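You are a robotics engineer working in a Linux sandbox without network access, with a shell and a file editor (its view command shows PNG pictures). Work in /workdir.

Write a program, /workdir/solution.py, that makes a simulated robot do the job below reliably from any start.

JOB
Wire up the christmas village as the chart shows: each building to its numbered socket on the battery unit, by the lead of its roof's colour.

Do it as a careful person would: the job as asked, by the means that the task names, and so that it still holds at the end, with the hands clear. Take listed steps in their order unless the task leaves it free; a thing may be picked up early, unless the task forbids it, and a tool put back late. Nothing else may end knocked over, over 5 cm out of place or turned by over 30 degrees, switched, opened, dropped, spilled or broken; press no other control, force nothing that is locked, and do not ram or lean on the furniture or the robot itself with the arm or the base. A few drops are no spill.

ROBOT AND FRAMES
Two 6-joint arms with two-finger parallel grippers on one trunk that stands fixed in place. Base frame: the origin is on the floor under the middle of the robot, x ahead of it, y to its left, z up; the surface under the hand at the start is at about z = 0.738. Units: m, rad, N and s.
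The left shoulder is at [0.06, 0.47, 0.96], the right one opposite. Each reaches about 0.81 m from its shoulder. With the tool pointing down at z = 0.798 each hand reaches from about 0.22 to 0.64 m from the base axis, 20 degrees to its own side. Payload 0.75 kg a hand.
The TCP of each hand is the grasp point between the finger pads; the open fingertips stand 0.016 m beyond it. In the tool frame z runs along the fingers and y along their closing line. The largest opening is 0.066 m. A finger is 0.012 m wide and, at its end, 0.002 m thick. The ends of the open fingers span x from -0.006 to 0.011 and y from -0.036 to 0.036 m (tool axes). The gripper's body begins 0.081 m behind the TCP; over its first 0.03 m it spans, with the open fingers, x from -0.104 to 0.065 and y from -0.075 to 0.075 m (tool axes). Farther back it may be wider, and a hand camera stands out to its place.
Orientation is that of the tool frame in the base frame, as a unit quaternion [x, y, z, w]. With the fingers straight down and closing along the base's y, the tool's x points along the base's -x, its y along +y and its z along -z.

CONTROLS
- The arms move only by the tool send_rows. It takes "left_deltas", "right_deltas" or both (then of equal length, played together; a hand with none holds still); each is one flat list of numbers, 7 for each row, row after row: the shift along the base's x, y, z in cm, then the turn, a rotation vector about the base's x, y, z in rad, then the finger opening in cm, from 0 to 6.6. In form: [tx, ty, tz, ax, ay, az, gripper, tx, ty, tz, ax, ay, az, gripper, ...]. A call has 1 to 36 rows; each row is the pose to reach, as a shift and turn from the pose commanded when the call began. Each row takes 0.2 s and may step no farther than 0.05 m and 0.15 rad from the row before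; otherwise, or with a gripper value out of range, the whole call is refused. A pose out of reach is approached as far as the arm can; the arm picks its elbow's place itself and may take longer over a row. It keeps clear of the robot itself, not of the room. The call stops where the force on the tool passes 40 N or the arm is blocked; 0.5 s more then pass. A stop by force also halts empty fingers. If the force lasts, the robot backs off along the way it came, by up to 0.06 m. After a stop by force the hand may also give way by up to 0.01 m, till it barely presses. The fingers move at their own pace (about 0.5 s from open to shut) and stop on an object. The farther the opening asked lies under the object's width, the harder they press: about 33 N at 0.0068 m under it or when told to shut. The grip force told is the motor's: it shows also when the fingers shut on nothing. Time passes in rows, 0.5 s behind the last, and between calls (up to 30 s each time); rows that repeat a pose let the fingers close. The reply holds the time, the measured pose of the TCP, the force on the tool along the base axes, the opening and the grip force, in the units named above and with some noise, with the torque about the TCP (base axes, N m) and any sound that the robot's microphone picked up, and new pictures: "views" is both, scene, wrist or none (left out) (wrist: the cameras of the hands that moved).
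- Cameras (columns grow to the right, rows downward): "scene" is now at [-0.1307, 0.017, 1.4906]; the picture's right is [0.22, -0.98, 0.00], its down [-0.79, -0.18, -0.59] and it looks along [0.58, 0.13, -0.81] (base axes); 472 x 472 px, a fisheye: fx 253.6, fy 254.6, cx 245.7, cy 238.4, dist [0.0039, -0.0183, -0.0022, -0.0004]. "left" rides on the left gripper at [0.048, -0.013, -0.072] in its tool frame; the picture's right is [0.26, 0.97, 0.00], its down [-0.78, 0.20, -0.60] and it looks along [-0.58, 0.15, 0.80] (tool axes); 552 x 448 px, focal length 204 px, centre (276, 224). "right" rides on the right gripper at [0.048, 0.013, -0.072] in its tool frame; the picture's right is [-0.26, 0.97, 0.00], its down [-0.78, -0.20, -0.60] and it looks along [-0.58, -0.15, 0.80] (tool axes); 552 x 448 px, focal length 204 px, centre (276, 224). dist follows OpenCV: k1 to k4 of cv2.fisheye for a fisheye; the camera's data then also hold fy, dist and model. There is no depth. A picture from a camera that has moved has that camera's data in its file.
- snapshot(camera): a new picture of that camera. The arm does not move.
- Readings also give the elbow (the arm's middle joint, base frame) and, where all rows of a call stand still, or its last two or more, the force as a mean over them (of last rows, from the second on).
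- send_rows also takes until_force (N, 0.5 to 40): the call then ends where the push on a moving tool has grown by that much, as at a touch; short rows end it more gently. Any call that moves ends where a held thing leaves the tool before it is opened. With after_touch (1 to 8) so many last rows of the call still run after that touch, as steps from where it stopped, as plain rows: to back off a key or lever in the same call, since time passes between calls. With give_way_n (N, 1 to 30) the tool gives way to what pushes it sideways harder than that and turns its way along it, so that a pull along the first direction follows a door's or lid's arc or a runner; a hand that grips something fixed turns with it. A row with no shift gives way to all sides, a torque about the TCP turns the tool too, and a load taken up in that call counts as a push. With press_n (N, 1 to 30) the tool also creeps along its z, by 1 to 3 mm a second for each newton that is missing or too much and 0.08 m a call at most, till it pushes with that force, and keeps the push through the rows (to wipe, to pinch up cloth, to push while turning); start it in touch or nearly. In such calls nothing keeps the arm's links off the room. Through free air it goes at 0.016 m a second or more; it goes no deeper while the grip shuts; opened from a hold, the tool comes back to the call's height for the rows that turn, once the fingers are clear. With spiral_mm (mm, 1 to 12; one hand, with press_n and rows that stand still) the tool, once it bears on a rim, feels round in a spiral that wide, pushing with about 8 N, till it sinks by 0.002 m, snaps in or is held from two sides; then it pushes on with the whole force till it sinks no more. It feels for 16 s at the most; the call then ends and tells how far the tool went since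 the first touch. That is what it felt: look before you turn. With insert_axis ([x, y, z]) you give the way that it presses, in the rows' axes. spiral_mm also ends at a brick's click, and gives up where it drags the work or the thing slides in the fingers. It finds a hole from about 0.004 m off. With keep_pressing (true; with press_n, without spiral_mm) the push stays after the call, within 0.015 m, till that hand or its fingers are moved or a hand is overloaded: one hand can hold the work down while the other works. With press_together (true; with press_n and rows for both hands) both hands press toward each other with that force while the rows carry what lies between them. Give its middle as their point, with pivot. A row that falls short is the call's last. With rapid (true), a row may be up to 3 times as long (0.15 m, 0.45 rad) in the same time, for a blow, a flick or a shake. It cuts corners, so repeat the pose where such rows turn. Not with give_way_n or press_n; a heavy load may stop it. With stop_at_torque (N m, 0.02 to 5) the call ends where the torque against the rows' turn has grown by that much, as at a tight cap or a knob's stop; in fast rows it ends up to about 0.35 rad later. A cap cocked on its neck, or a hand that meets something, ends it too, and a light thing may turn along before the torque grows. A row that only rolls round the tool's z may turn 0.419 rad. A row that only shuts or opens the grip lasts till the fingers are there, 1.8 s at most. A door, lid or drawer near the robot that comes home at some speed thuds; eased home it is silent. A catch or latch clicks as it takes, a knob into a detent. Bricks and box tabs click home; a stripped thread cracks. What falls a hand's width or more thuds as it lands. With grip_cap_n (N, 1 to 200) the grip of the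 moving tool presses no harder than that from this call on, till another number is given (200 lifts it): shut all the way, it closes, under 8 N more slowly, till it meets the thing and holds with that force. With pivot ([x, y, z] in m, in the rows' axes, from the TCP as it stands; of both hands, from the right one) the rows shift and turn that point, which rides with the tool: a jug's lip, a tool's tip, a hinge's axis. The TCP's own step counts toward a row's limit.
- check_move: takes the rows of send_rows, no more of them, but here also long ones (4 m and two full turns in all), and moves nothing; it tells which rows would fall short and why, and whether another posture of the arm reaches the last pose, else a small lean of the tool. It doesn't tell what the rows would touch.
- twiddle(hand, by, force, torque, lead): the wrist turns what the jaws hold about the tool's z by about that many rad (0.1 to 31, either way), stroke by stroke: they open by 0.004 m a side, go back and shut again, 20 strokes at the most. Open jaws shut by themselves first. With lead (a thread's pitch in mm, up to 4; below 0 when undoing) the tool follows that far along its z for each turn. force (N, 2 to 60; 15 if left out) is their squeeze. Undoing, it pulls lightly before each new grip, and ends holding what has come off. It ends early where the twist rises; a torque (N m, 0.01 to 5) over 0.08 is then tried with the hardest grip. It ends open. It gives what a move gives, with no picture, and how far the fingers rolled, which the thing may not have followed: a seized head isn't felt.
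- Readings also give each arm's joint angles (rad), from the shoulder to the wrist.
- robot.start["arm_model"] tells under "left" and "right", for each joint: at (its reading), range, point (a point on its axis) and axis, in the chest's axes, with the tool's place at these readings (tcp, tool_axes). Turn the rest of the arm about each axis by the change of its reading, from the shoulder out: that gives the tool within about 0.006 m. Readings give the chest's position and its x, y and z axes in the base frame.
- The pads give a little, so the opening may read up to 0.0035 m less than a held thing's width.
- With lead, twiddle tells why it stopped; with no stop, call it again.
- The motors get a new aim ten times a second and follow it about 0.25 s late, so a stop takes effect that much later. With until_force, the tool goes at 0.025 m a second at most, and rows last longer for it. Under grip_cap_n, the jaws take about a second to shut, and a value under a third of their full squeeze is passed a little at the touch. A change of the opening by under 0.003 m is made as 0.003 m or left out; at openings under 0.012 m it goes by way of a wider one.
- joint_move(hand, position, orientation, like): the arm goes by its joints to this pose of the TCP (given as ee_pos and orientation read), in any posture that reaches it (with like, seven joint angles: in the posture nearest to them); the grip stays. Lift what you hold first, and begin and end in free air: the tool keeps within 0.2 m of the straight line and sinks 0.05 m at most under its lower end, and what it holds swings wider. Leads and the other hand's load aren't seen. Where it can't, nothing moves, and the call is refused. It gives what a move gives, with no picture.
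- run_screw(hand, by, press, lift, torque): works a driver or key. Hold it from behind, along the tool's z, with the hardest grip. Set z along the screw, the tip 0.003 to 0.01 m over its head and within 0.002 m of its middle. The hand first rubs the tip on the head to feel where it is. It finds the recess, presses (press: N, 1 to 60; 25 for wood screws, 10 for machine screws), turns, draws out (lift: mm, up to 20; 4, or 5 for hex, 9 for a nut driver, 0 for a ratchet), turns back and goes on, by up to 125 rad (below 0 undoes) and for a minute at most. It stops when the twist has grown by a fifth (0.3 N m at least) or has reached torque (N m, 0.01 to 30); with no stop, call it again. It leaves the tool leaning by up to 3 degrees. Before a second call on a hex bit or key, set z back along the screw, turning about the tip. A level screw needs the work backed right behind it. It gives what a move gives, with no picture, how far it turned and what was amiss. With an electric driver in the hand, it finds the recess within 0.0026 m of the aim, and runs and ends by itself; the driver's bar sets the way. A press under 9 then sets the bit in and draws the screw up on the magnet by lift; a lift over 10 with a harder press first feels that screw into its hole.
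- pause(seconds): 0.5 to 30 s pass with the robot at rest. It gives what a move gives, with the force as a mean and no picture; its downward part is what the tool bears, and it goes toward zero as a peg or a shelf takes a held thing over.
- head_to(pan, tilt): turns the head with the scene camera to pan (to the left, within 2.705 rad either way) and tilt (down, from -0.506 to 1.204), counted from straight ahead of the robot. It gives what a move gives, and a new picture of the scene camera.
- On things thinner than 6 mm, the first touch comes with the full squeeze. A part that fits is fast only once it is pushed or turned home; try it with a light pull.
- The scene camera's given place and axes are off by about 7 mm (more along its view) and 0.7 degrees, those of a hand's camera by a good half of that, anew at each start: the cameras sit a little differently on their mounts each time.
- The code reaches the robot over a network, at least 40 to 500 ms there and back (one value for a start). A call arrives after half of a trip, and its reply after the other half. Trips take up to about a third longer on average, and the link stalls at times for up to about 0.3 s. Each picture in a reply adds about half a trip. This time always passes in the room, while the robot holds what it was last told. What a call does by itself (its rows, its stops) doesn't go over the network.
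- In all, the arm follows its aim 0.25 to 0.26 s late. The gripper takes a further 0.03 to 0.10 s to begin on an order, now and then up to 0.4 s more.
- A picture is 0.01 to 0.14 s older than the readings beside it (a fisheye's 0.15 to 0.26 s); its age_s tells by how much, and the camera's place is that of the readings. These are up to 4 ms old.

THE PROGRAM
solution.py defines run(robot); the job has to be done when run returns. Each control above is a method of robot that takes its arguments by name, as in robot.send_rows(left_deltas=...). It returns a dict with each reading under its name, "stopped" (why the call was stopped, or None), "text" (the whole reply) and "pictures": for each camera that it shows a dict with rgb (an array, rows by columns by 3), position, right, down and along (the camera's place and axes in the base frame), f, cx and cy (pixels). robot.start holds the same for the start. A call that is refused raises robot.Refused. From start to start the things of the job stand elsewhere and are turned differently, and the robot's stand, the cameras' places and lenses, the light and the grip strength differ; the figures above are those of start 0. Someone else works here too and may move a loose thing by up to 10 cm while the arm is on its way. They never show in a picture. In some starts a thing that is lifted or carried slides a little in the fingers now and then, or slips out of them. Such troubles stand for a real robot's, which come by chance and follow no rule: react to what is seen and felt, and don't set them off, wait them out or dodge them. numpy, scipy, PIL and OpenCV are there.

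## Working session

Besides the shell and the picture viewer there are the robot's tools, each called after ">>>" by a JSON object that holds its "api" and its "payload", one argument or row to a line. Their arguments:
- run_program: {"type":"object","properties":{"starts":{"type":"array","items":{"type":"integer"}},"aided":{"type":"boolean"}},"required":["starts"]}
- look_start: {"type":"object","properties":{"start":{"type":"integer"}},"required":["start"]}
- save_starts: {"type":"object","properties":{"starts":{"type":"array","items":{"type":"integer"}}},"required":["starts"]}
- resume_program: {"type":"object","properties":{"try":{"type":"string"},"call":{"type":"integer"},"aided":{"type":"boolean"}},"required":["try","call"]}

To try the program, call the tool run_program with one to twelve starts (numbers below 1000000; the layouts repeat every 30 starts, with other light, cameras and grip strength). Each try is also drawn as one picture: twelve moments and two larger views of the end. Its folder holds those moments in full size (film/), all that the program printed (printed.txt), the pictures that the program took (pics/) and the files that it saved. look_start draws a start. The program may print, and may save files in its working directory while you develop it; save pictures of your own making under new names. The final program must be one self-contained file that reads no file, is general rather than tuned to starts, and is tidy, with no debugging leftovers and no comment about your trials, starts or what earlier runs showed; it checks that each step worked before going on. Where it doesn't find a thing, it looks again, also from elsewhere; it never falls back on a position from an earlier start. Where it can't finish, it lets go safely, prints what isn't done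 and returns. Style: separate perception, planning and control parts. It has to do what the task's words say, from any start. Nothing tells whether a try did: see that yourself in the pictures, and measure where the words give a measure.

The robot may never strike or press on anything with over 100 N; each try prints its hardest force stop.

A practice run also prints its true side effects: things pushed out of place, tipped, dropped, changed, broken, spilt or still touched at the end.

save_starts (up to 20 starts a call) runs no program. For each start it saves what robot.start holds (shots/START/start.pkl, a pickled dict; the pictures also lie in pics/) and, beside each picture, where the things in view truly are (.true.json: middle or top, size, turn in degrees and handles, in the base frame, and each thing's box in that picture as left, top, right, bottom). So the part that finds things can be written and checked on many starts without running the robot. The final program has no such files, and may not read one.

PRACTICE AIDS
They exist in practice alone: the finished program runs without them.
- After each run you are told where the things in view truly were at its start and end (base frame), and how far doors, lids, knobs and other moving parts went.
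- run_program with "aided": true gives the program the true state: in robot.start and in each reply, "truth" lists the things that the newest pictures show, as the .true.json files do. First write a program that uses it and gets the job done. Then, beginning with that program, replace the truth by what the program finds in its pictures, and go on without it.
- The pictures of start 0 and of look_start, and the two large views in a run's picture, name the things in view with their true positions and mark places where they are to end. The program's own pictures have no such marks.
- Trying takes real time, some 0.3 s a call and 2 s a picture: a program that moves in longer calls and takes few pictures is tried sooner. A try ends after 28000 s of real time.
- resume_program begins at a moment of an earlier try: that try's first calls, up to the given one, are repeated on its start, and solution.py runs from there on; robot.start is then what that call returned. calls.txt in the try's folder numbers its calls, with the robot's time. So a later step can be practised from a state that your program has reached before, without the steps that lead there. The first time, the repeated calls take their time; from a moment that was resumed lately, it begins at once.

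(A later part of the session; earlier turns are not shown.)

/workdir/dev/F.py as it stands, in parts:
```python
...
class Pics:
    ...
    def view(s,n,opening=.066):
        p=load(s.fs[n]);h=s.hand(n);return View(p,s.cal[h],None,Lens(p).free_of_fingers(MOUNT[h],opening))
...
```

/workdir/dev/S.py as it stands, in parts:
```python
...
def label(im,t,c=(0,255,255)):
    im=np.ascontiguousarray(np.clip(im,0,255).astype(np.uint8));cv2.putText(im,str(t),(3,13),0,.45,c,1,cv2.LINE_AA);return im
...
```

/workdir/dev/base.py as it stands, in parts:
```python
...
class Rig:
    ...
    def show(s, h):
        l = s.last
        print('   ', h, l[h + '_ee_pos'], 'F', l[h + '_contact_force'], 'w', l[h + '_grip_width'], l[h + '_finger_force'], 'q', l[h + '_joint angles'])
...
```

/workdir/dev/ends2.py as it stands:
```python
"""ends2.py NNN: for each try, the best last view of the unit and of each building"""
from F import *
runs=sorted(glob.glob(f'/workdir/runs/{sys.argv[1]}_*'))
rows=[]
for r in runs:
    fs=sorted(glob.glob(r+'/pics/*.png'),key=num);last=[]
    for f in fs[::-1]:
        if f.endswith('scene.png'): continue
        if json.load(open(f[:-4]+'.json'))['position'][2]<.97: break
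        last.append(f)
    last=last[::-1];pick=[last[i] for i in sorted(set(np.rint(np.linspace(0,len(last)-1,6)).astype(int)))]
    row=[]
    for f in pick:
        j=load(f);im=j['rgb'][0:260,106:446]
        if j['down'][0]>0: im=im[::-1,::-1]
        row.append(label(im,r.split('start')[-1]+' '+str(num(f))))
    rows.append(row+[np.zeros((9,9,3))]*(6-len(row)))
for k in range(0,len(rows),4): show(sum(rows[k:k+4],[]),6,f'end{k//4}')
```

View /workdir/dev/v/end0.png

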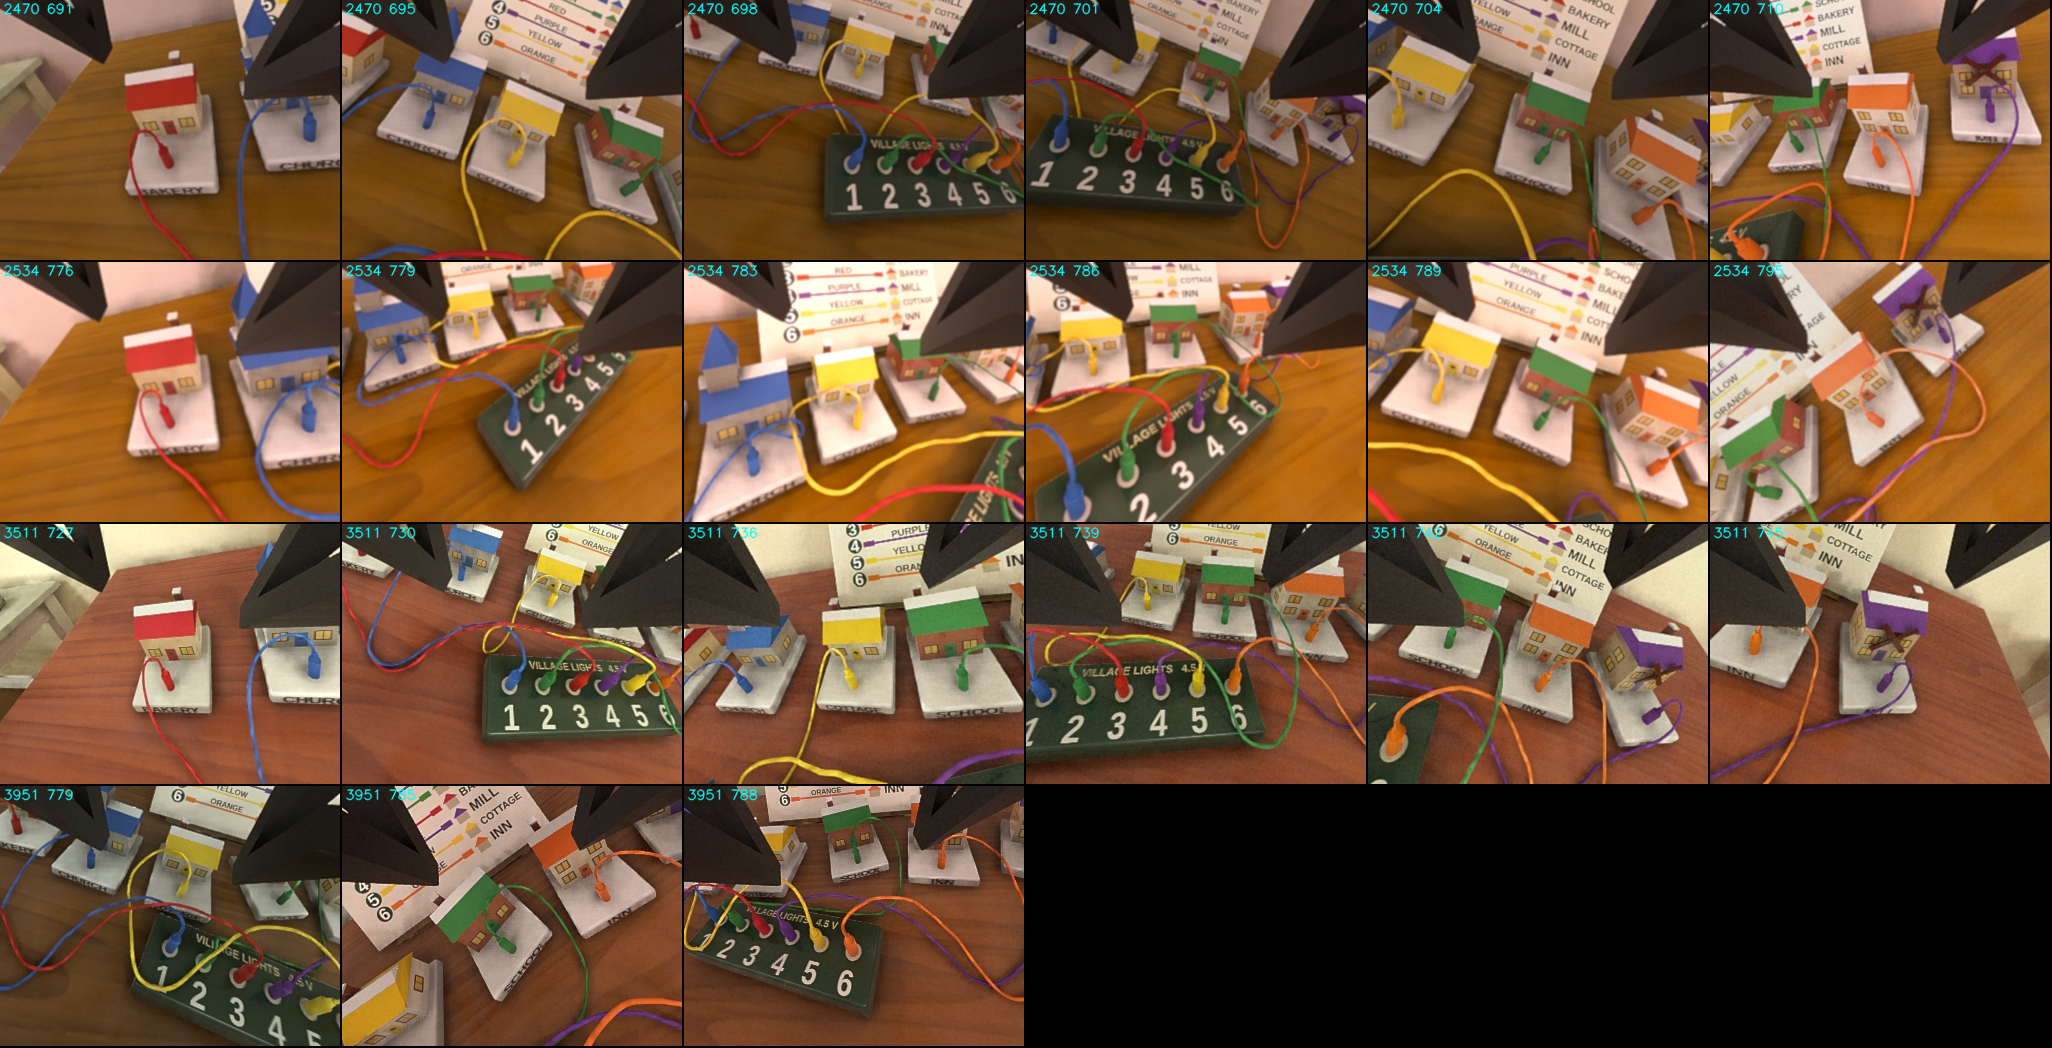

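View /workdir/dev/v/end1.png

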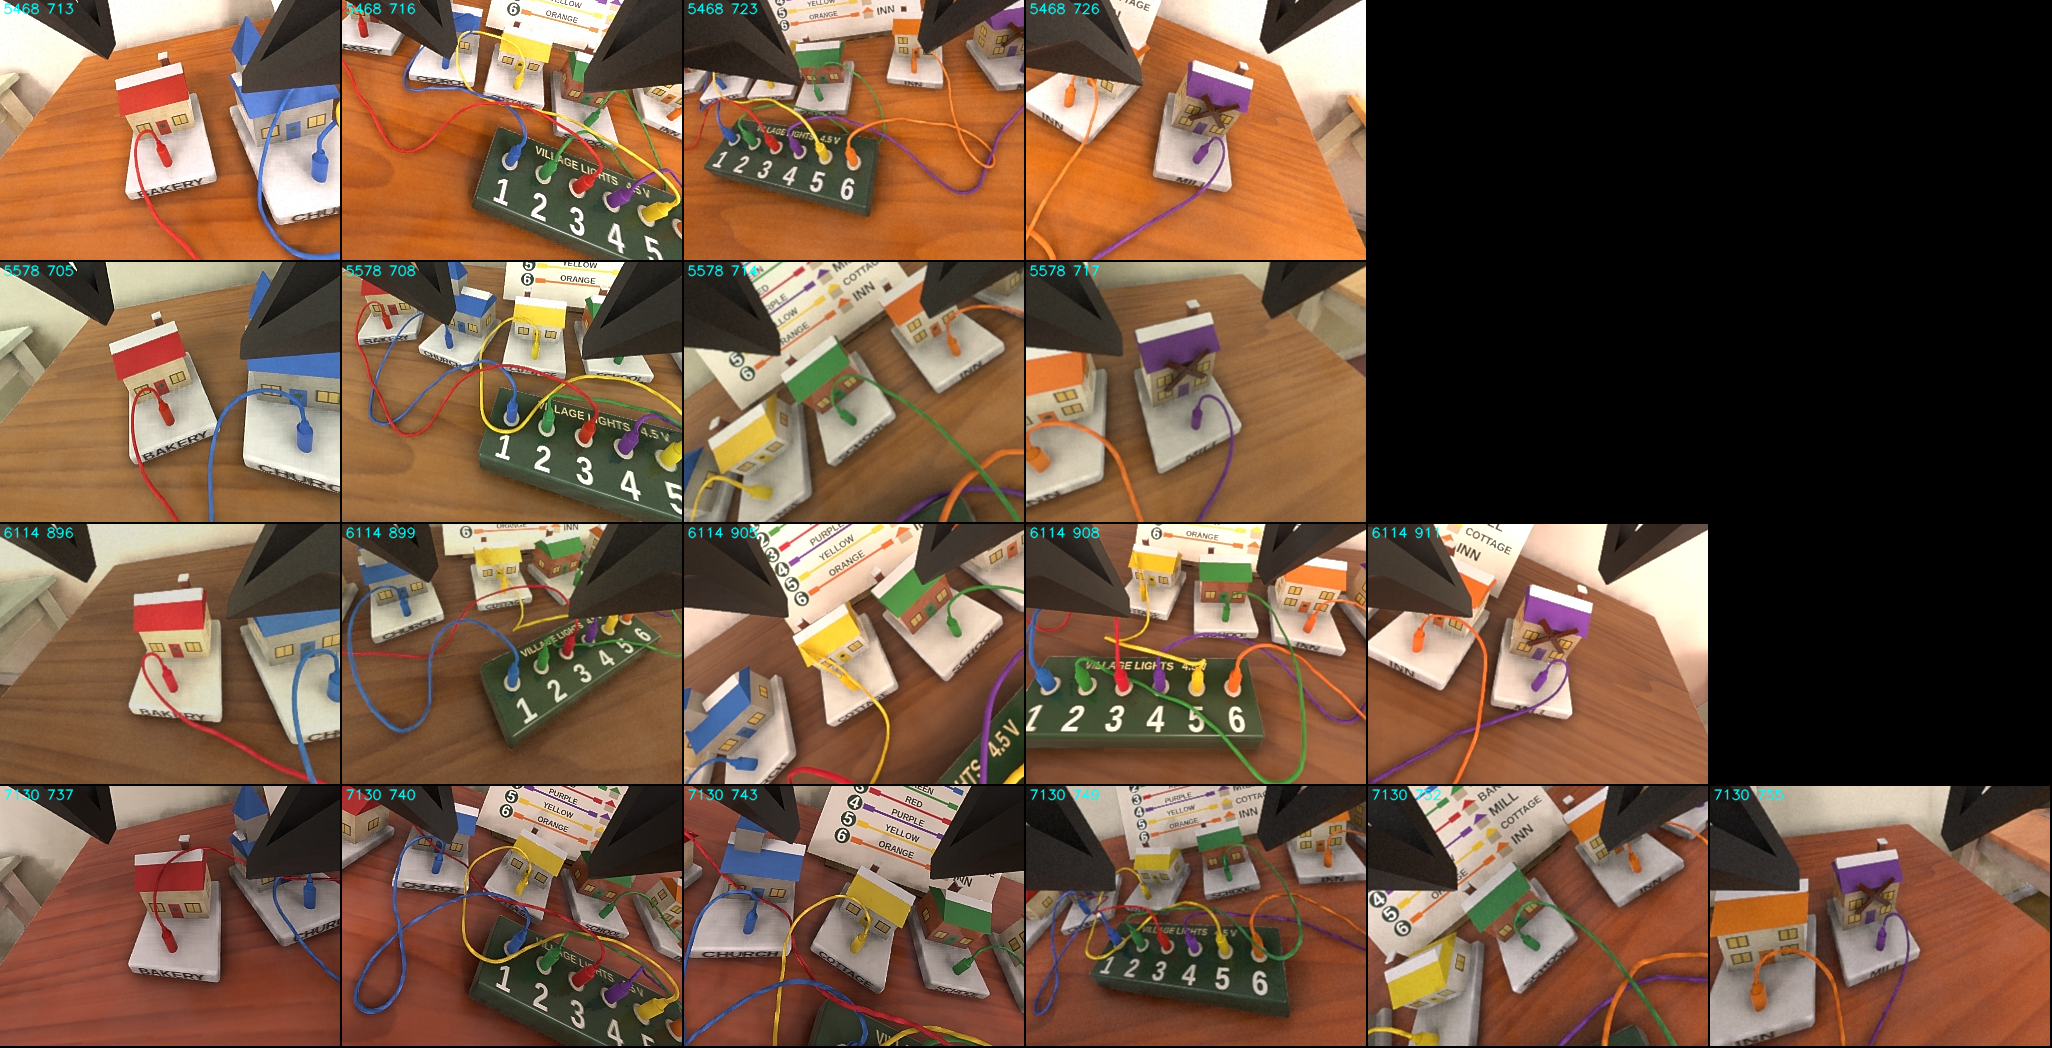

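View /workdir/dev/v/end2.png

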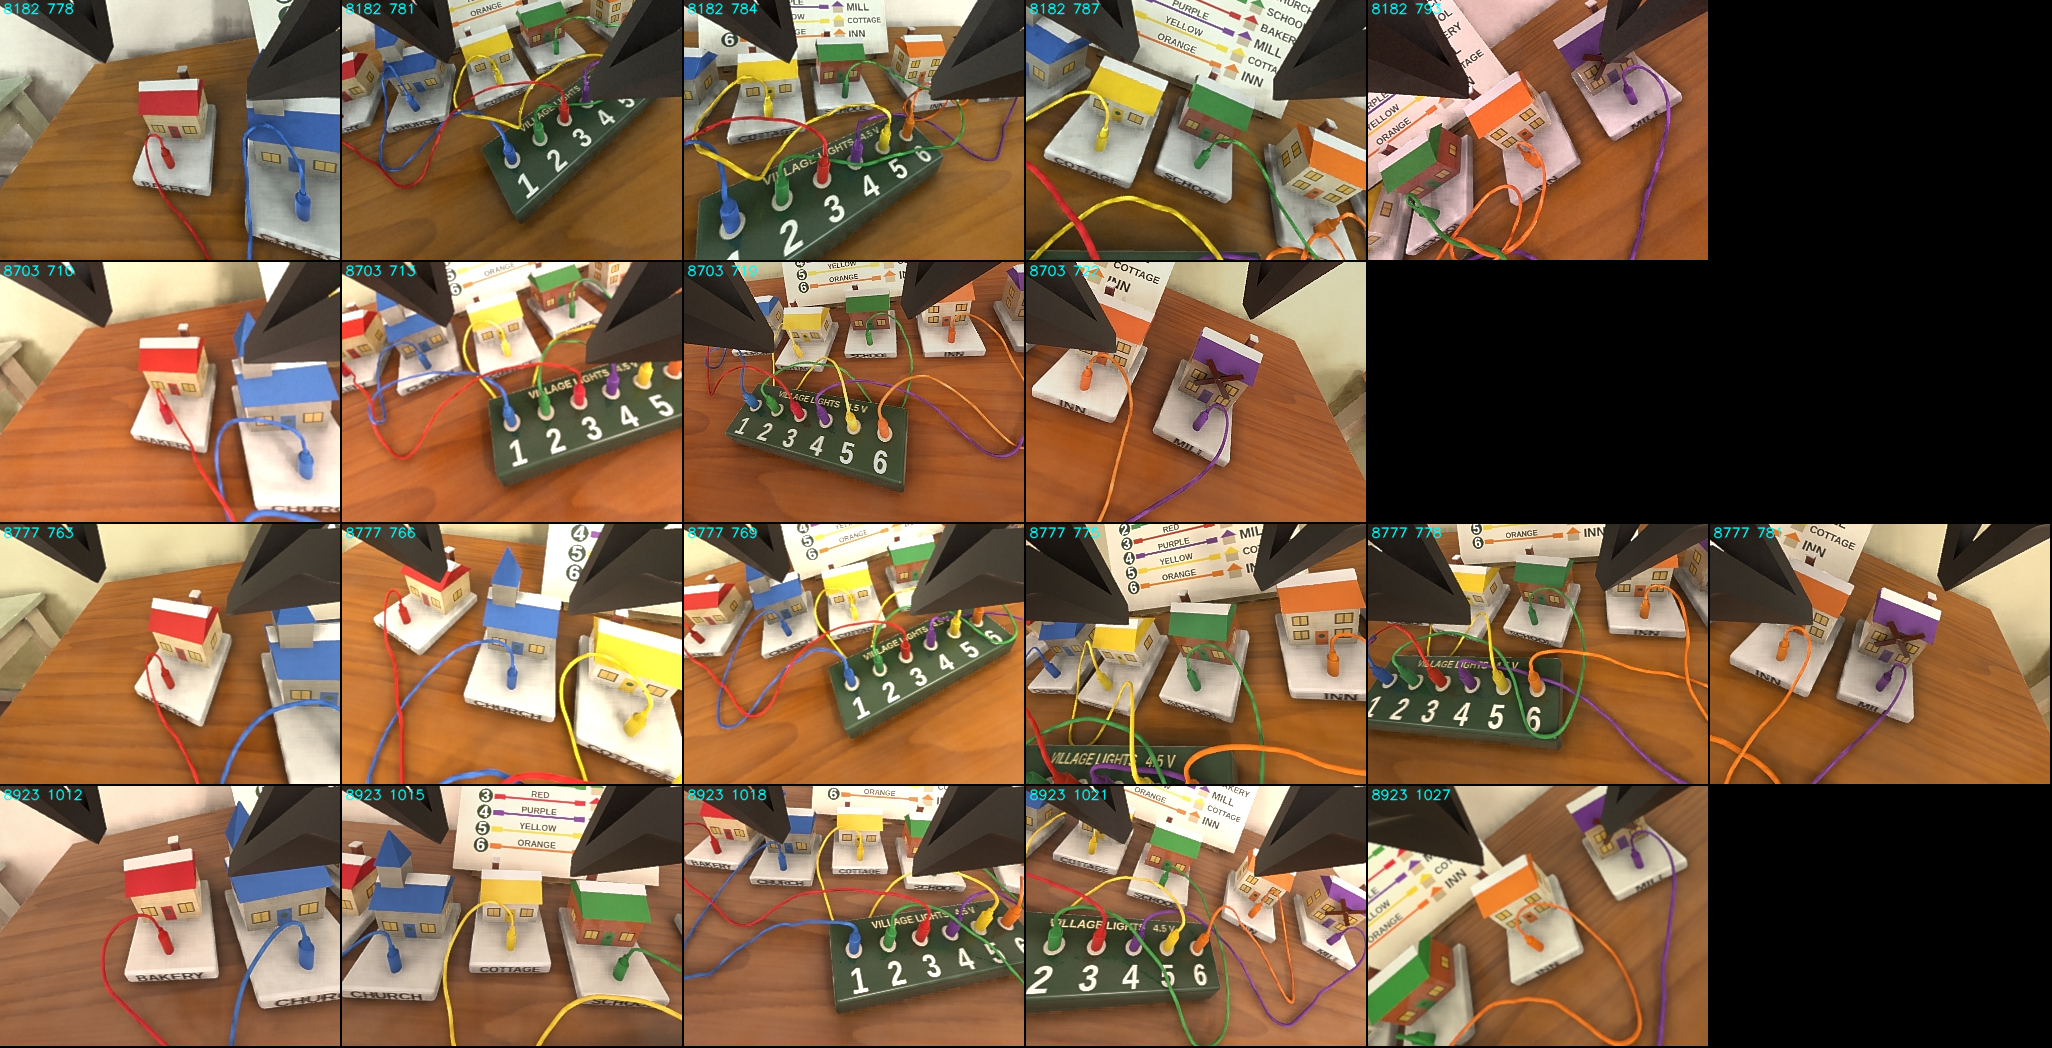

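```bash
cd /workdir; ls runs/067_start3951; sed -n '1,3p;135,150p' runs/067_start3951/calls.txt | cut -c1-200; cat runs/067_*/calls.txt | grep -i -c -E "thud|left the|stopped"; cd dev; python - <<'P'
from F import *
P=Pics('067_start3951');ns=list(P.fs)
im=[label(P.view(788).rgb,788)]
f=sorted(glob.glob('/workdir/runs/067_start3951/film/*'));print([x.split('/')[-1] for x in f][-4:])
im.append(np.array(Image.open(f[-1]).convert('RGB')))
show(im,2)
P
```

```text
calls.txt
film
film.png
pics
printed.txt
solution.py
1 3.7 s send_rows
2 5.0 s pause
3 9.7 s send_rows
135 316.6 s send_rows
136 317.9 s pause
137 318.3 s snapshot
138 320.5 s send_rows
139 320.8 s snapshot
140 322.8 s send_rows
141 324.4 s send_rows
142 326.1 s send_rows
143 327.5 s send_rows
144 329.1 s send_rows
145 331.5 s send_rows
146 331.8 s snapshot
147 337.2 s send_rows
148 338.5 s pause
149 338.8 s snapshot
150 341.1 s send_rows
0
['08_777s.png', '09_957s.png', '10_1117s.png', '11_1357s.png']
```

View /workdir/dev/v/a.png

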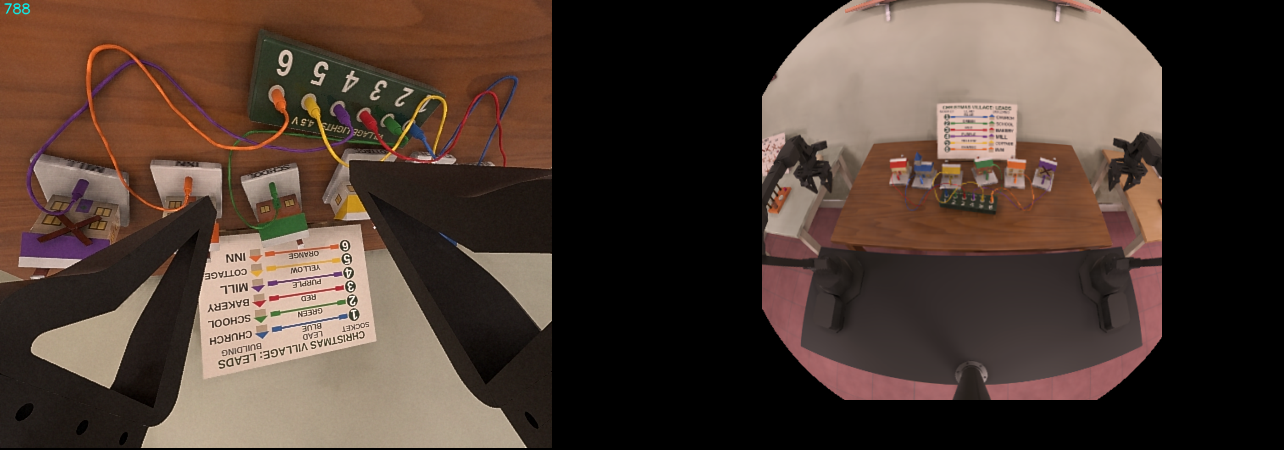

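>>> {"api": "run_program", "payload": {
  "starts": [2197,6779,4565,6701,7560,5127,6296,7022,5965,4763,8346,7989]
}}

```text
start 2197: the program ran to its end; ended at 1392 s after 763 calls; force stops 0; side effects: none; picture: runs/068_start2197/film.png
truly, at the start (base frame, m): red lead middle [0.259, 0.25, 0.743]; red plug middle [0.218, 0.096, 0.747], turned 172.0 degrees; red plug middle [0.256, 0.091, 0.747], turned 172.0 degrees; blue lead middle [0.368, 0.309, 0.743]; blue plug middle [0.288, 0.189, 0.747], turned 154.0 degrees; blue plug middle [0.322, 0.172, 0.747], turned 154.0 degrees; yellow lead middle [0.483, 0.311, 0.743]; yellow plug middle [0.43, 0.176, 0.747], turned 166.0 degrees; yellow plug middle [0.466, 0.167, 0.747], turned 166.0 degrees; green lead middle [0.304, -0.134, 0.756]; green plug middle [0.205, -0.038, 0.747], turned 31.0 degrees; green plug middle [0.237, -0.019, 0.747], turned 31.0 degrees; orange lead middle [0.257, -0.337, 0.743]; orange plug middle [0.265, -0.194, 0.747], turned -11.0 degrees; orange plug middle [0.303, -0.201, 0.747], turned -11.0 degrees; purple lead middle [0.399, -0.361, 0.743]
truly, at the end (base frame, m): red lead middle [0.448, 0.212, 0.789]; red plug middle [0.396, 0.009, 0.791], turned 81.0 degrees; blue lead middle [0.468, 0.211, 0.788]; blue plug middle [0.426, 0.084, 0.791], turned 65.0 degrees; blue plug middle [0.525, 0.202, 0.773], turned 96.0 degrees; yellow lead middle [0.428, 0.053, 0.813]; yellow plug middle [0.366, -0.065, 0.791], turned 14.0 degrees; yellow plug middle [0.519, 0.05, 0.773], turned 77.0 degrees; green lead middle [0.417, -0.085, 0.815]; green plug middle [0.411, 0.046, 0.791], turned 122.0 degrees; green plug middle [0.525, -0.085, 0.773], turned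 95.0 degrees; orange lead middle [0.399, -0.184, 0.785]; orange plug middle [0.351, -0.102, 0.792], turned 55.0 degrees; purple lead middle [0.422, -0.229, 0.773]; purple plug middle [0.381, -0.028, 0.791], turned 108.0 degrees; purple plug middle [0.469, -0.386, 0.774], turned 130.0 degrees
12 of 12 plugs are home in their sockets.

start 6779: the program ran to its end; ended at 1317 s after 864 calls; force stops 0; side effects: none; picture: runs/068_start6779/film.png
truly, at the start (base frame, m): red lead middle [0.381, 0.272, 0.742]; red plug middle [0.306, 0.132, 0.745], turned 159.0 degrees; red plug middle [0.341, 0.118, 0.745], turned 159.0 degrees; blue lead middle [0.42, 0.375, 0.742]; blue plug middle [0.381, 0.24, 0.745], turned 168.0 degrees; blue plug middle [0.419, 0.228, 0.745], turned 171.0 degrees; yellow lead middle [0.485, 0.415, 0.741]; yellow plug middle [0.453, 0.274, 0.745], turned 175.0 degrees; yellow plug middle [0.489, 0.27, 0.745], turned 175.0 degrees; green lead middle [0.353, -0.27, 0.741]; green plug middle [0.322, -0.129, 0.745], turned 6.0 degrees; green plug middle [0.359, -0.126, 0.745], turned 5.0 degrees; orange lead middle [0.367, -0.16, 0.742]; orange plug middle [0.281, -0.049, 0.745], turned 32.0 degrees; orange plug middle [0.314, -0.029, 0.745], turned 32.0 degrees; purple lead middle [0.488, -0.292, 0.741]
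truly, at the end (base frame, m): red lead middle [0.512, 0.267, 0.801]; blue lead middle [0.499, 0.275, 0.783]; yellow lead middle [0.522, 0.128, 0.809]; yellow plug middle [0.58, 0.126, 0.771], turned 110.0 degrees; green lead middle [0.517, -0.02, 0.799]; green plug middle [0.582, -0.021, 0.771], turned 113.0 degrees; orange lead middle [0.514, -0.176, 0.785]; orange plug middle [0.572, -0.141, 0.771], turned 85.0 degrees; purple lead middle [0.557, -0.15, 0.767]; purple plug middle [0.666, -0.272, 0.771], turned 142.0 degrees; model bakery middle [0.634, 0.429, 0.794], turned -92.0 degrees
12 of 12 plugs are home in their sockets.

start 4565: the program ran to its end; ended at 1047 s after 676 calls; force stops 0; side effects: none; picture: runs/068_start4565/film.png
truly, at the start (base frame, m): red lead middle [0.359, 0.335, 0.751]; red plug middle [0.294, 0.189, 0.754], turned 169.0 degrees; red plug middle [0.335, 0.177, 0.754], turned 164.0 degrees; blue lead middle [0.292, 0.226, 0.75]; blue plug middle [0.301, 0.083, 0.754], turned -170.0 degrees; blue plug middle [0.339, 0.09, 0.754], turned -170.0 degrees; yellow lead middle [0.449, 0.351, 0.75]; yellow plug middle [0.461, 0.208, 0.754], turned -168.0 degrees; yellow plug middle [0.498, 0.215, 0.754], turned -168.0 degrees; green lead middle [0.382, -0.359, 0.75]; green plug middle [0.333, -0.223, 0.754], turned 13.0 degrees; green plug middle [0.369, -0.216, 0.754], turned 13.0 degrees; orange lead middle [0.446, -0.34, 0.75]; orange plug middle [0.417, -0.2, 0.754], turned 3.0 degrees; orange plug middle [0.454, -0.196, 0.754], turned 3.0 degrees; purple lead middle [0.558, -0.335, 0.75]
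truly, at the end (base frame, m): red lead middle [0.533, 0.179, 0.798]; red plug middle [0.468, 0.009, 0.797], turned -31.0 degrees; red plug middle [0.562, 0.377, 0.779], turned 13.0 degrees; blue lead middle [0.494, 0.214, 0.795]; blue plug middle [0.49, 0.086, 0.797], turned 69.0 degrees; blue plug middle [0.566, 0.226, 0.779], turned 106.0 degrees; yellow lead middle [0.497, 0.079, 0.801]; yellow plug middle [0.447, -0.068, 0.798], turned 40.0 degrees; yellow plug middle [0.579, 0.101, 0.78], turned 99.0 degrees; green lead middle [0.535, -0.099, 0.825]; green plug middle [0.479, 0.047, 0.797], turned 107.0 degrees; green plug middle [0.607, -0.069, 0.779], turned 109.0 degrees; orange lead middle [0.493, -0.184, 0.801]; orange plug middle [0.436, -0.106, 0.797], turned 114.0 degrees; orange plug middle [0.603, -0.211, 0.779], turned 88.0 degrees; purple lead middle [0.532, -0.233, 0.787]
12 of 12 plugs are home in their sockets.

start 6701: the program ran to its end; ended at 1033 s after 654 calls; force stops 0; side effects: none; picture: runs/068_start6701/film.png
truly, at the start (base frame, m): red lead middle [0.318, 0.346, 0.738]; red plug middle [0.286, 0.191, 0.742], turned 175.0 degrees; red plug middle [0.323, 0.187, 0.741], turned 175.0 degrees; blue lead middle [0.435, 0.381, 0.738]; blue plug middle [0.389, 0.245, 0.741], turned 169.0 degrees; blue plug middle [0.427, 0.238, 0.741], turned 169.0 degrees; yellow lead middle [0.513, 0.385, 0.738]; yellow plug middle [0.504, 0.245, 0.741], turned 173.0 degrees; yellow plug middle [0.54, 0.241, 0.741], turned 173.0 degrees; green lead middle [0.305, -0.165, 0.738]; green plug middle [0.248, -0.033, 0.741], turned 16.0 degrees; green plug middle [0.284, -0.023, 0.741], turned 16.0 degrees; orange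 lead middle [0.231, -0.241, 0.738]; orange plug middle [0.247, -0.098, 0.741], turned -14.0 degrees; orange plug middle [0.284, -0.107, 0.742], turned -16.0 degrees; purple lead middle [0.419, -0.298, 0.738]
truly, at the end (base frame, m): red lead middle [0.473, 0.255, 0.786]; red plug middle [0.424, 0.071, 0.785], turned 79.0 degrees; red plug middle [0.583, 0.349, 0.767], turned 112.0 degrees; blue lead middle [0.511, 0.264, 0.783]; blue plug middle [0.435, 0.151, 0.785], turned 72.0 degrees; blue plug middle [0.585, 0.223, 0.767], turned 99.0 degrees; yellow lead middle [0.473, 0.113, 0.811]; yellow plug middle [0.544, 0.107, 0.767], turned 100.0 degrees; green lead middle [0.459, -0.031, 0.799]; green plug middle [0.43, 0.111, 0.785], turned 131.0 degrees; green plug middle [0.521, -0.042, 0.767], turned 122.0 degrees; orange lead middle [0.434, -0.176, 0.775]; orange plug middle [0.516, -0.181, 0.767], turned 73.0 degrees; purple lead middle [0.446, -0.17, 0.767]; purple plug middle [0.419, 0.032, 0.785], turned 105.0 degrees; purple plug middle [0.516, -0.314, 0.767], turned 65.0 degrees
12 of 12 plugs are home in their sockets.

start 7560: the program ran to its end; ended at 1359 s after 704 calls; force stops 0; side effects: none; picture: runs/068_start7560/film.png
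truly, at the start (base frame, m): red lead middle [0.354, 0.387, 0.745]; red plug middle [0.287, 0.242, 0.749], turned 162.0 degrees; red plug middle [0.323, 0.231, 0.749], turned 162.0 degrees; blue lead middle [0.303, 0.279, 0.746]; blue plug middle [0.289, 0.14, 0.749], turned 178.0 degrees; blue plug middle [0.328, 0.138, 0.749], turned 178.0 degrees; yellow lead middle [0.465, 0.38, 0.745]; yellow plug middle [0.438, 0.239, 0.749], turned 176.0 degrees; yellow plug middle [0.474, 0.236, 0.749], turned 176.0 degrees; green lead middle [0.317, -0.203, 0.745]; green plug middle [0.246, -0.078, 0.749], turned 23.0 degrees; green plug middle [0.281, -0.064, 0.749], turned 23.0 degrees; orange lead middle [0.329, -0.306, 0.747]; orange plug middle [0.339, -0.164, 0.749], turned -15.0 degrees; orange plug middle [0.38, -0.17, 0.749], turned -5.0 degrees; purple lead middle [0.443, -0.313, 0.745]
truly, at the end (base frame, m): red lead middle [0.471, 0.283, 0.792]; red plug middle [0.416, 0.078, 0.793], turned 85.0 degrees; blue lead middle [0.476, 0.275, 0.789]; blue plug middle [0.568, 0.265, 0.776], turned 104.0 degrees; yellow lead middle [0.487, 0.131, 0.798]; yellow plug middle [0.428, -0.001, 0.794], turned 50.0 degrees; yellow plug middle [0.533, 0.129, 0.776], turned 113.0 degrees; green lead middle [0.449, -0.029, 0.809]; green plug middle [0.41, 0.117, 0.793], turned 115.0 degrees; green plug middle [0.538, -0.043, 0.775], turned 103.0 degrees; orange lead middle [0.477, -0.163, 0.79]; orange plug middle [0.539, -0.17, 0.775], turned 81.0 degrees; purple lead middle [0.448, -0.17, 0.778]; purple plug middle [0.422, 0.038, 0.794], turned 106.0 degrees; purple plug middle [0.535, -0.318, 0.775], turned 75.0 degrees; model mill middle [0.575, -0.315, 0.808],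 turned -86.0 degrees
12 of 12 plugs are home in their sockets.

start 5127: the program ran to its end; ended at 1137 s after 657 calls; force stops 0; side effects: none; picture: runs/068_start5127/film.png
truly, at the start (base frame, m): red lead middle [0.23, 0.301, 0.717]; red plug middle [0.24, 0.147, 0.745], turned 16.0 degrees; red plug middle [0.279, 0.158, 0.745], turned -165.0 degrees; blue lead middle [0.377, 0.348, 0.741]; blue plug middle [0.38, 0.204, 0.745], turned -171.0 degrees; blue plug middle [0.418, 0.21, 0.745], turned -171.0 degrees; yellow lead middle [0.5, 0.372, 0.741]; yellow plug middle [0.458, 0.236, 0.745], turned 164.0 degrees; yellow plug middle [0.492, 0.226, 0.745], turned 164.0 degrees; green lead middle [0.246, -0.275, 0.741]; green plug middle [0.235, -0.129, 0.745], turned -4.0 degrees; green plug middle [0.273, -0.136, 0.745], turned -4.0 degrees; orange lead middle [0.282, -0.19, 0.741]; orange plug middle [0.325, -0.052, 0.745], turned -25.0 degrees; orange plug middle [0.359, -0.068, 0.745], turned -25.0 degrees; purple lead middle [0.337, -0.3, 0.741]
truly, at the end (base frame, m): red lead middle [0.486, 0.239, 0.783]; red plug middle [0.447, 0.034, 0.788], turned 76.0 degrees; blue lead middle [0.501, 0.234, 0.786]; blue plug middle [0.452, 0.114, 0.788], turned 62.0 degrees; blue plug middle [0.566, 0.247, 0.77], turned 97.0 degrees; yellow lead middle [0.48, 0.088, 0.809]; yellow plug middle [0.561, 0.102, 0.77], turned 70.0 degrees; green lead middle [0.485, -0.051, 0.799]; green plug middle [0.45, 0.074, 0.788], turned 131.0 degrees; green plug middle [0.556, -0.035, 0.77], turned 85.0 degrees; orange lead middle [0.46, -0.213, 0.79]; orange plug middle [0.439, -0.086, 0.788], turned 112.0 degrees; orange plug middle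 [0.541, -0.206, 0.77], turned 76.0 degrees; purple lead middle [0.493, -0.207, 0.767]; purple plug middle [0.59, -0.346, 0.77], turned 76.0 degrees; model bakery middle [0.601, 0.388, 0.794], turned -91.0 degrees
12 of 12 plugs are home in their sockets.

start 6296: the program ran to its end; ended at 1401 s after 879 calls; force stops 0; side effects: none; picture: runs/068_start6296/film.png
truly, at the start (base frame, m): red lead middle [0.274, 0.364, 0.74]; red plug middle [0.29, 0.206, 0.752], turned -166.0 degrees; red plug middle [0.326, 0.216, 0.752], turned -166.0 degrees; blue lead middle [0.464, 0.373, 0.748]; blue plug middle [0.431, 0.232, 0.752], turned 174.0 degrees; blue plug middle [0.47, 0.228, 0.752], turned 174.0 degrees; yellow lead middle [0.523, 0.349, 0.748]; yellow plug middle [0.503, 0.206, 0.752], turned 180.0 degrees; yellow plug middle [0.539, 0.206, 0.752], turned 180.0 degrees; green lead middle [0.377, -0.339, 0.749]; green plug middle [0.301, -0.217, 0.752], turned 24.0 degrees; green plug middle [0.336, -0.202, 0.752], turned 25.0 degrees; orange lead middle [0.236, -0.185, 0.71]; orange plug middle [0.29, -0.064, 0.752], turned -43.0 degrees; orange plug middle [0.32, -0.09, 0.752], turned -40.0 degrees; purple lead middle [0.422, -0.32, 0.749]
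truly, at the end (base frame, m): red lead middle [0.514, 0.238, 0.79]; blue lead middle [0.519, 0.233, 0.791]; blue plug middle [0.588, 0.234, 0.778], turned 102.0 degrees; yellow lead middle [0.552, 0.083, 0.787]; yellow plug middle [0.619, 0.085, 0.777], turned 72.0 degrees; green lead middle [0.539, -0.071, 0.813]; green plug middle [0.603, -0.049, 0.778], turned 87.0 degrees; orange lead middle [0.51, -0.22, 0.788]; orange plug middle [0.485, -0.08, 0.796], turned 85.0 degrees; orange plug middle [0.588, -0.222, 0.778], turned 165.0 degrees; purple lead middle [0.552, -0.151, 0.803]; purple plug middle [0.616, -0.347, 0.778], turned 82.0 degrees
12 of 12 plugs are home in their sockets.

start 7022: the program ran to its end; ended at 1193 s after 690 calls; force stops 0; side effects: none; picture: runs/068_start7022/film.png
truly, at the start (base frame, m): red lead middle [0.239, 0.278, 0.722]; red plug middle [0.289, 0.131, 0.744], turned -151.0 degrees; red plug middle [0.323, 0.15, 0.744], turned -151.0 degrees; blue lead middle [0.423, 0.413, 0.74]; blue plug middle [0.393, 0.272, 0.744], turned 174.0 degrees; blue plug middle [0.431, 0.269, 0.744], turned 176.0 degrees; yellow lead middle [0.494, 0.394, 0.74]; yellow plug middle [0.484, 0.25, 0.744], turned -173.0 degrees; yellow plug middle [0.521, 0.252, 0.744], turned -172.0 degrees; green lead middle [0.327, -0.264, 0.74]; green plug middle [0.305, -0.122, 0.744], turned 2.0 degrees; green plug middle [0.342, -0.121, 0.744], turned 2.0 degrees; orange lead middle [0.47, -0.257, 0.74]; orange plug middle [0.443, -0.115, 0.744], turned 3.0 degrees; orange plug middle [0.481, -0.113, 0.744], turned 3.0 degrees; purple lead middle [0.556, -0.269, 0.74]
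truly, at the end (base frame, m): red lead middle [0.494, 0.288, 0.781]; red plug middle [0.468, 0.077, 0.788], turned 78.0 degrees; blue lead middle [0.511, 0.285, 0.785]; blue plug middle [0.482, 0.155, 0.788], turned 53.0 degrees; blue plug middle [0.578, 0.315, 0.77], turned 111.0 degrees; yellow lead middle [0.501, 0.139, 0.81]; yellow plug middle [0.455, -0.002, 0.788], turned 30.0 degrees; yellow plug middle [0.564, 0.162, 0.771], turned 77.0 degrees; green lead middle [0.513, -0.003, 0.823]; green plug middle [0.475, 0.116, 0.788], turned 139.0 degrees; green plug middle [0.611, 0.023, 0.77], turned 40.0 degrees; orange lead middle [0.522, -0.151, 0.787]; orange plug middle [0.448, -0.042, 0.788], turned 145.0 degrees; orange plug middle [0.605, -0.139, 0.77], turned 97.0 degrees; purple lead middle [0.517, -0.161, 0.776]; purple plug middle [0.461, 0.037, 0.788], turned 100.0 degrees
12 of 12 plugs are home in their sockets.

start 5965: the program ran to its end; ended at 1103 s after 663 calls; force stops 0; side effects: none; picture: runs/068_start5965/film.png
truly, at the start (base frame, m): red lead middle [0.388, 0.139, 0.747]; red plug middle [0.356, -0.018, 0.749], turned -179.0 degrees; red plug middle [0.393, -0.017, 0.749], turned -179.0 degrees; blue lead middle [0.433, 0.204, 0.745]; blue plug middle [0.357, 0.082, 0.749], turned 156.0 degrees; blue plug middle [0.392, 0.066, 0.749], turned 156.0 degrees; yellow lead middle [0.534, 0.306, 0.745]; yellow plug middle [0.506, 0.165, 0.749], turned 176.0 degrees; yellow plug middle [0.542, 0.162, 0.749], turned 176.0 degrees; green lead middle [0.313, -0.334, 0.746]; green plug middle [0.342, -0.197, 0.749], turned -18.0 degrees; green plug middle [0.377, -0.208, 0.749], turned -18.0 degrees;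 orange lead middle [0.361, -0.418, 0.745]; orange plug middle [0.359, -0.274, 0.749], turned -7.0 degrees; orange plug middle [0.397, -0.278, 0.749], turned -7.0 degrees; purple lead middle [0.481, -0.378, 0.745]
truly, at the end (base frame, m): red lead middle [0.558, 0.158, 0.785]; red plug middle [0.481, -0.034, 0.793], turned 84.0 degrees; red plug middle [0.667, 0.296, 0.775], turned 100.0 degrees; blue lead middle [0.556, 0.166, 0.792]; blue plug middle [0.49, 0.045, 0.793], turned 83.0 degrees; blue plug middle [0.633, 0.135, 0.775], turned 84.0 degrees; yellow lead middle [0.563, -0.004, 0.794]; yellow plug middle [0.471, -0.114, 0.793], turned -2.0 degrees; yellow plug middle [0.603, 0.006, 0.775], turned 62.0 degrees; green lead middle [0.519, -0.142, 0.798]; green plug middle [0.485, 0.006, 0.793], turned 114.0 degrees; green plug middle [0.598, -0.141, 0.775], turned 95.0 degrees; orange lead middle [0.506, -0.238, 0.786]; orange plug middle [0.466, -0.153, 0.793], turned 125.0 degrees; orange plug middle [0.593, -0.307, 0.775], turned 77.0 degrees; purple lead middle [0.5, -0.289, 0.78]
12 of 12 plugs are home in their sockets.

start 4763: the program ran to its end; ended at 1142 s after 667 calls; force stops 0; side effects: none; picture: runs/068_start4763/film.png
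truly, at the start (base frame, m): red lead middle [0.282, 0.257, 0.748]; red plug middle [0.226, 0.108, 0.752], turned 166.0 degrees; red plug middle [0.262, 0.099, 0.752], turned 166.0 degrees; blue lead middle [0.358, 0.328, 0.748]; blue plug middle [0.34, 0.185, 0.752], turned -180.0 degrees; blue plug middle [0.378, 0.185, 0.752], turned -180.0 degrees; yellow lead middle [0.442, 0.302, 0.748]; yellow plug middle [0.435, 0.162, 0.752], turned 176.0 degrees; yellow plug middle [0.471, 0.159, 0.752], turned 176.0 degrees; green lead middle [0.246, -0.328, 0.748]; green plug middle [0.241, -0.184, 0.752], turned -5.0 degrees; green plug middle [0.278, -0.187, 0.752], turned -5.0 degrees; orange lead middle [0.445, -0.404, 0.748]; orange plug middle [0.371, -0.274, 0.752], turned 24.0 degrees; orange plug middle [0.406, -0.272, 0.752], turned 18.0 degrees; purple lead middle [0.479, -0.424, 0.748]
truly, at the end (base frame, m): red lead middle [0.419, 0.2, 0.795]; red plug middle [0.389, -0.004, 0.795], turned 91.0 degrees; red plug middle [0.505, 0.336, 0.777], turned 108.0 degrees; blue lead middle [0.438, 0.206, 0.79]; blue plug middle [0.379, 0.076, 0.795], turned 64.0 degrees; yellow lead middle [0.461, 0.041, 0.794]; yellow plug middle [0.4, -0.083, 0.795], turned 19.0 degrees; yellow plug middle [0.483, 0.063, 0.778], turned 14.0 degrees; green lead middle [0.435, -0.095, 0.82]; green plug middle [0.384, 0.036, 0.795], turned 146.0 degrees; green plug middle [0.525, -0.094, 0.778], turned 88.0 degrees; orange lead middle [0.495, -0.273, 0.809]; orange plug middle [0.405, -0.123, 0.795], turned 111.0 degrees; orange plug middle [0.553, -0.228, 0.777], turned 57.0 degrees; purple lead middle [0.437, -0.235, 0.783]; purple plug middle [0.394, -0.043, 0.795], turned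 108.0 degrees
12 of 12 plugs are home in their sockets.

start 8346: the program ran to its end; ended at 1381 s after 731 calls; force stops 0; side effects: none; picture: runs/068_start8346/film.png
truly, at the start (base frame, m): red lead middle [0.441, 0.33, 0.743]; red plug middle [0.33, 0.216, 0.745], turned 143.0 degrees; red plug middle [0.361, 0.195, 0.745], turned 142.0 degrees; blue lead middle [0.341, 0.253, 0.743]; blue plug middle [0.327, 0.114, 0.745], turned 178.0 degrees; blue plug middle [0.366, 0.113, 0.745], turned 178.0 degrees; yellow lead middle [0.504, 0.326, 0.742]; yellow plug middle [0.483, 0.176, 0.745], turned 176.0 degrees; yellow plug middle [0.523, 0.19, 0.746], turned 176.0 degrees; green lead middle [0.234, -0.314, 0.74]; green plug middle [0.268, -0.174, 0.745], turned -22.0 degrees; green plug middle [0.303, -0.188, 0.745], turned -22.0 degrees; orange lead middle [0.366, -0.34, 0.742]; orange plug middle [0.343, -0.198, 0.745], turned 2.0 degrees; orange plug middle [0.381, -0.197, 0.745], turned 2.0 degrees; purple lead middle [0.47, -0.36, 0.742]
truly, at the end (base frame, m): red lead middle [0.489, 0.221, 0.792]; red plug middle [0.446, 0.011, 0.789], turned 72.0 degrees; red plug middle [0.58, 0.361, 0.771], turned 110.0 degrees; blue lead middle [0.511, 0.221, 0.786]; blue plug middle [0.463, 0.089, 0.789], turned 67.0 degrees; yellow lead middle [0.494, 0.053, 0.811]; yellow plug middle [0.43, -0.067, 0.789], turned 28.0 degrees; yellow plug middle [0.601, 0.05, 0.771], turned 77.0 degrees; green lead middle [0.498, -0.088, 0.83]; green plug middle [0.454, 0.05, 0.789], turned 103.0 degrees; green plug middle [0.595, -0.075, 0.771], turned 97.0 degrees; orange lead middle [0.494, -0.228, 0.789]; orange plug middle [0.422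, -0.107, 0.789], turned 132.0 degrees; orange plug middle [0.577, -0.224, 0.771], turned 89.0 degrees; purple lead middle [0.473, -0.233, 0.784]; purple plug middle [0.438, -0.028, 0.789], turned 92.0 degrees
12 of 12 plugs are home in their sockets.

start 7989: the program ran to its end; ended at 1576 s after 977 calls; force stops 0; side effects: none; picture: runs/068_start7989/film.png
truly, at the start (base frame, m): red lead middle [0.345, 0.151, 0.735]; red plug middle [0.239, 0.033, 0.739], turned 145.0 degrees; red plug middle [0.269, 0.011, 0.739], turned 145.0 degrees; blue lead middle [0.303, 0.266, 0.735]; blue plug middle [0.279, 0.124, 0.739], turned 178.0 degrees; blue plug middle [0.317, 0.122, 0.739], turned 179.0 degrees; yellow lead middle [0.463, 0.277, 0.735]; yellow plug middle [0.428, 0.137, 0.739], turned 173.0 degrees; yellow plug middle [0.464, 0.133, 0.739], turned 173.0 degrees; green lead middle [0.236, -0.389, 0.735]; green plug middle [0.223, -0.246, 0.739], turned -2.0 degrees; green plug middle [0.261, -0.247, 0.739], turned -2.0 degrees; orange lead middle [0.377, -0.396, 0.736]; orange plug middle [0.358, -0.248, 0.739], turned -2.0 degrees; orange plug middle [0.39, -0.26, 0.739], turned -5.0 degrees; purple lead middle [0.373, -0.449, 0.736]
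truly, at the end (base frame, m): red lead middle [0.452, 0.157, 0.784]; red plug middle [0.396, -0.046, 0.782], turned 82.0 degrees; red plug middle [0.561, 0.284, 0.765], turned 121.0 degrees; blue lead middle [0.445, 0.135, 0.773]; blue plug middle [0.531, 0.123, 0.765], turned 87.0 degrees; blue plug middle [0.387, 0.034, 0.783], turned 100.0 degrees; yellow lead middle [0.455, -0.03, 0.793]; yellow plug middle [0.405, -0.126, 0.782], turned 102.0 degrees; yellow plug middle [0.499, -0.004, 0.764], turned 12.0 degrees; green lead middle [0.458, -0.142, 0.799]; green plug middle [0.391, -0.006, 0.782], turned 110.0 degrees; green plug middle [0.555, -0.145, 0.765], turned 103.0 degrees; orange lead middle [0.465, -0.287, 0.767]; orange plug middle [0.41, -0.165, 0.782], turned 132.0 degrees; purple lead middle [0.448, -0.286, 0.765]; purple plug middle [0.401, -0.086, 0.782], turned 88.0 degrees
12 of 12 plugs are home in their sockets.
```

```bash
cd /workdir/dev; python - <<'P'
s=open('ends2.py').read().replace("im=j['rgb'][0:260,106:446]","im=cv2.resize(j['rgb'][0:290,26:526],(330,191),interpolation=cv2.INTER_AREA)").replace("for k in range(0,len(rows),4): show(sum(rows[k:k+4],[]),6,f'end{k//4}')","for k in range(0,len(rows),6): show(sum(rows[k:k+6],[]),6,f'end{k//6}')")
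open('ends3.py','w').write(s)
P
python ends3.py 068; md5sum ../solution.py ../runs/068_start7989/solution.py final_067.py
```

```text
febd5a6c0d1ff8356fffd8059b4871c3  ../solution.py
febd5a6c0d1ff8356fffd8059b4871c3  ../runs/068_start7989/solution.py
febd5a6c0d1ff8356fffd8059b4871c3  final_067.py
```

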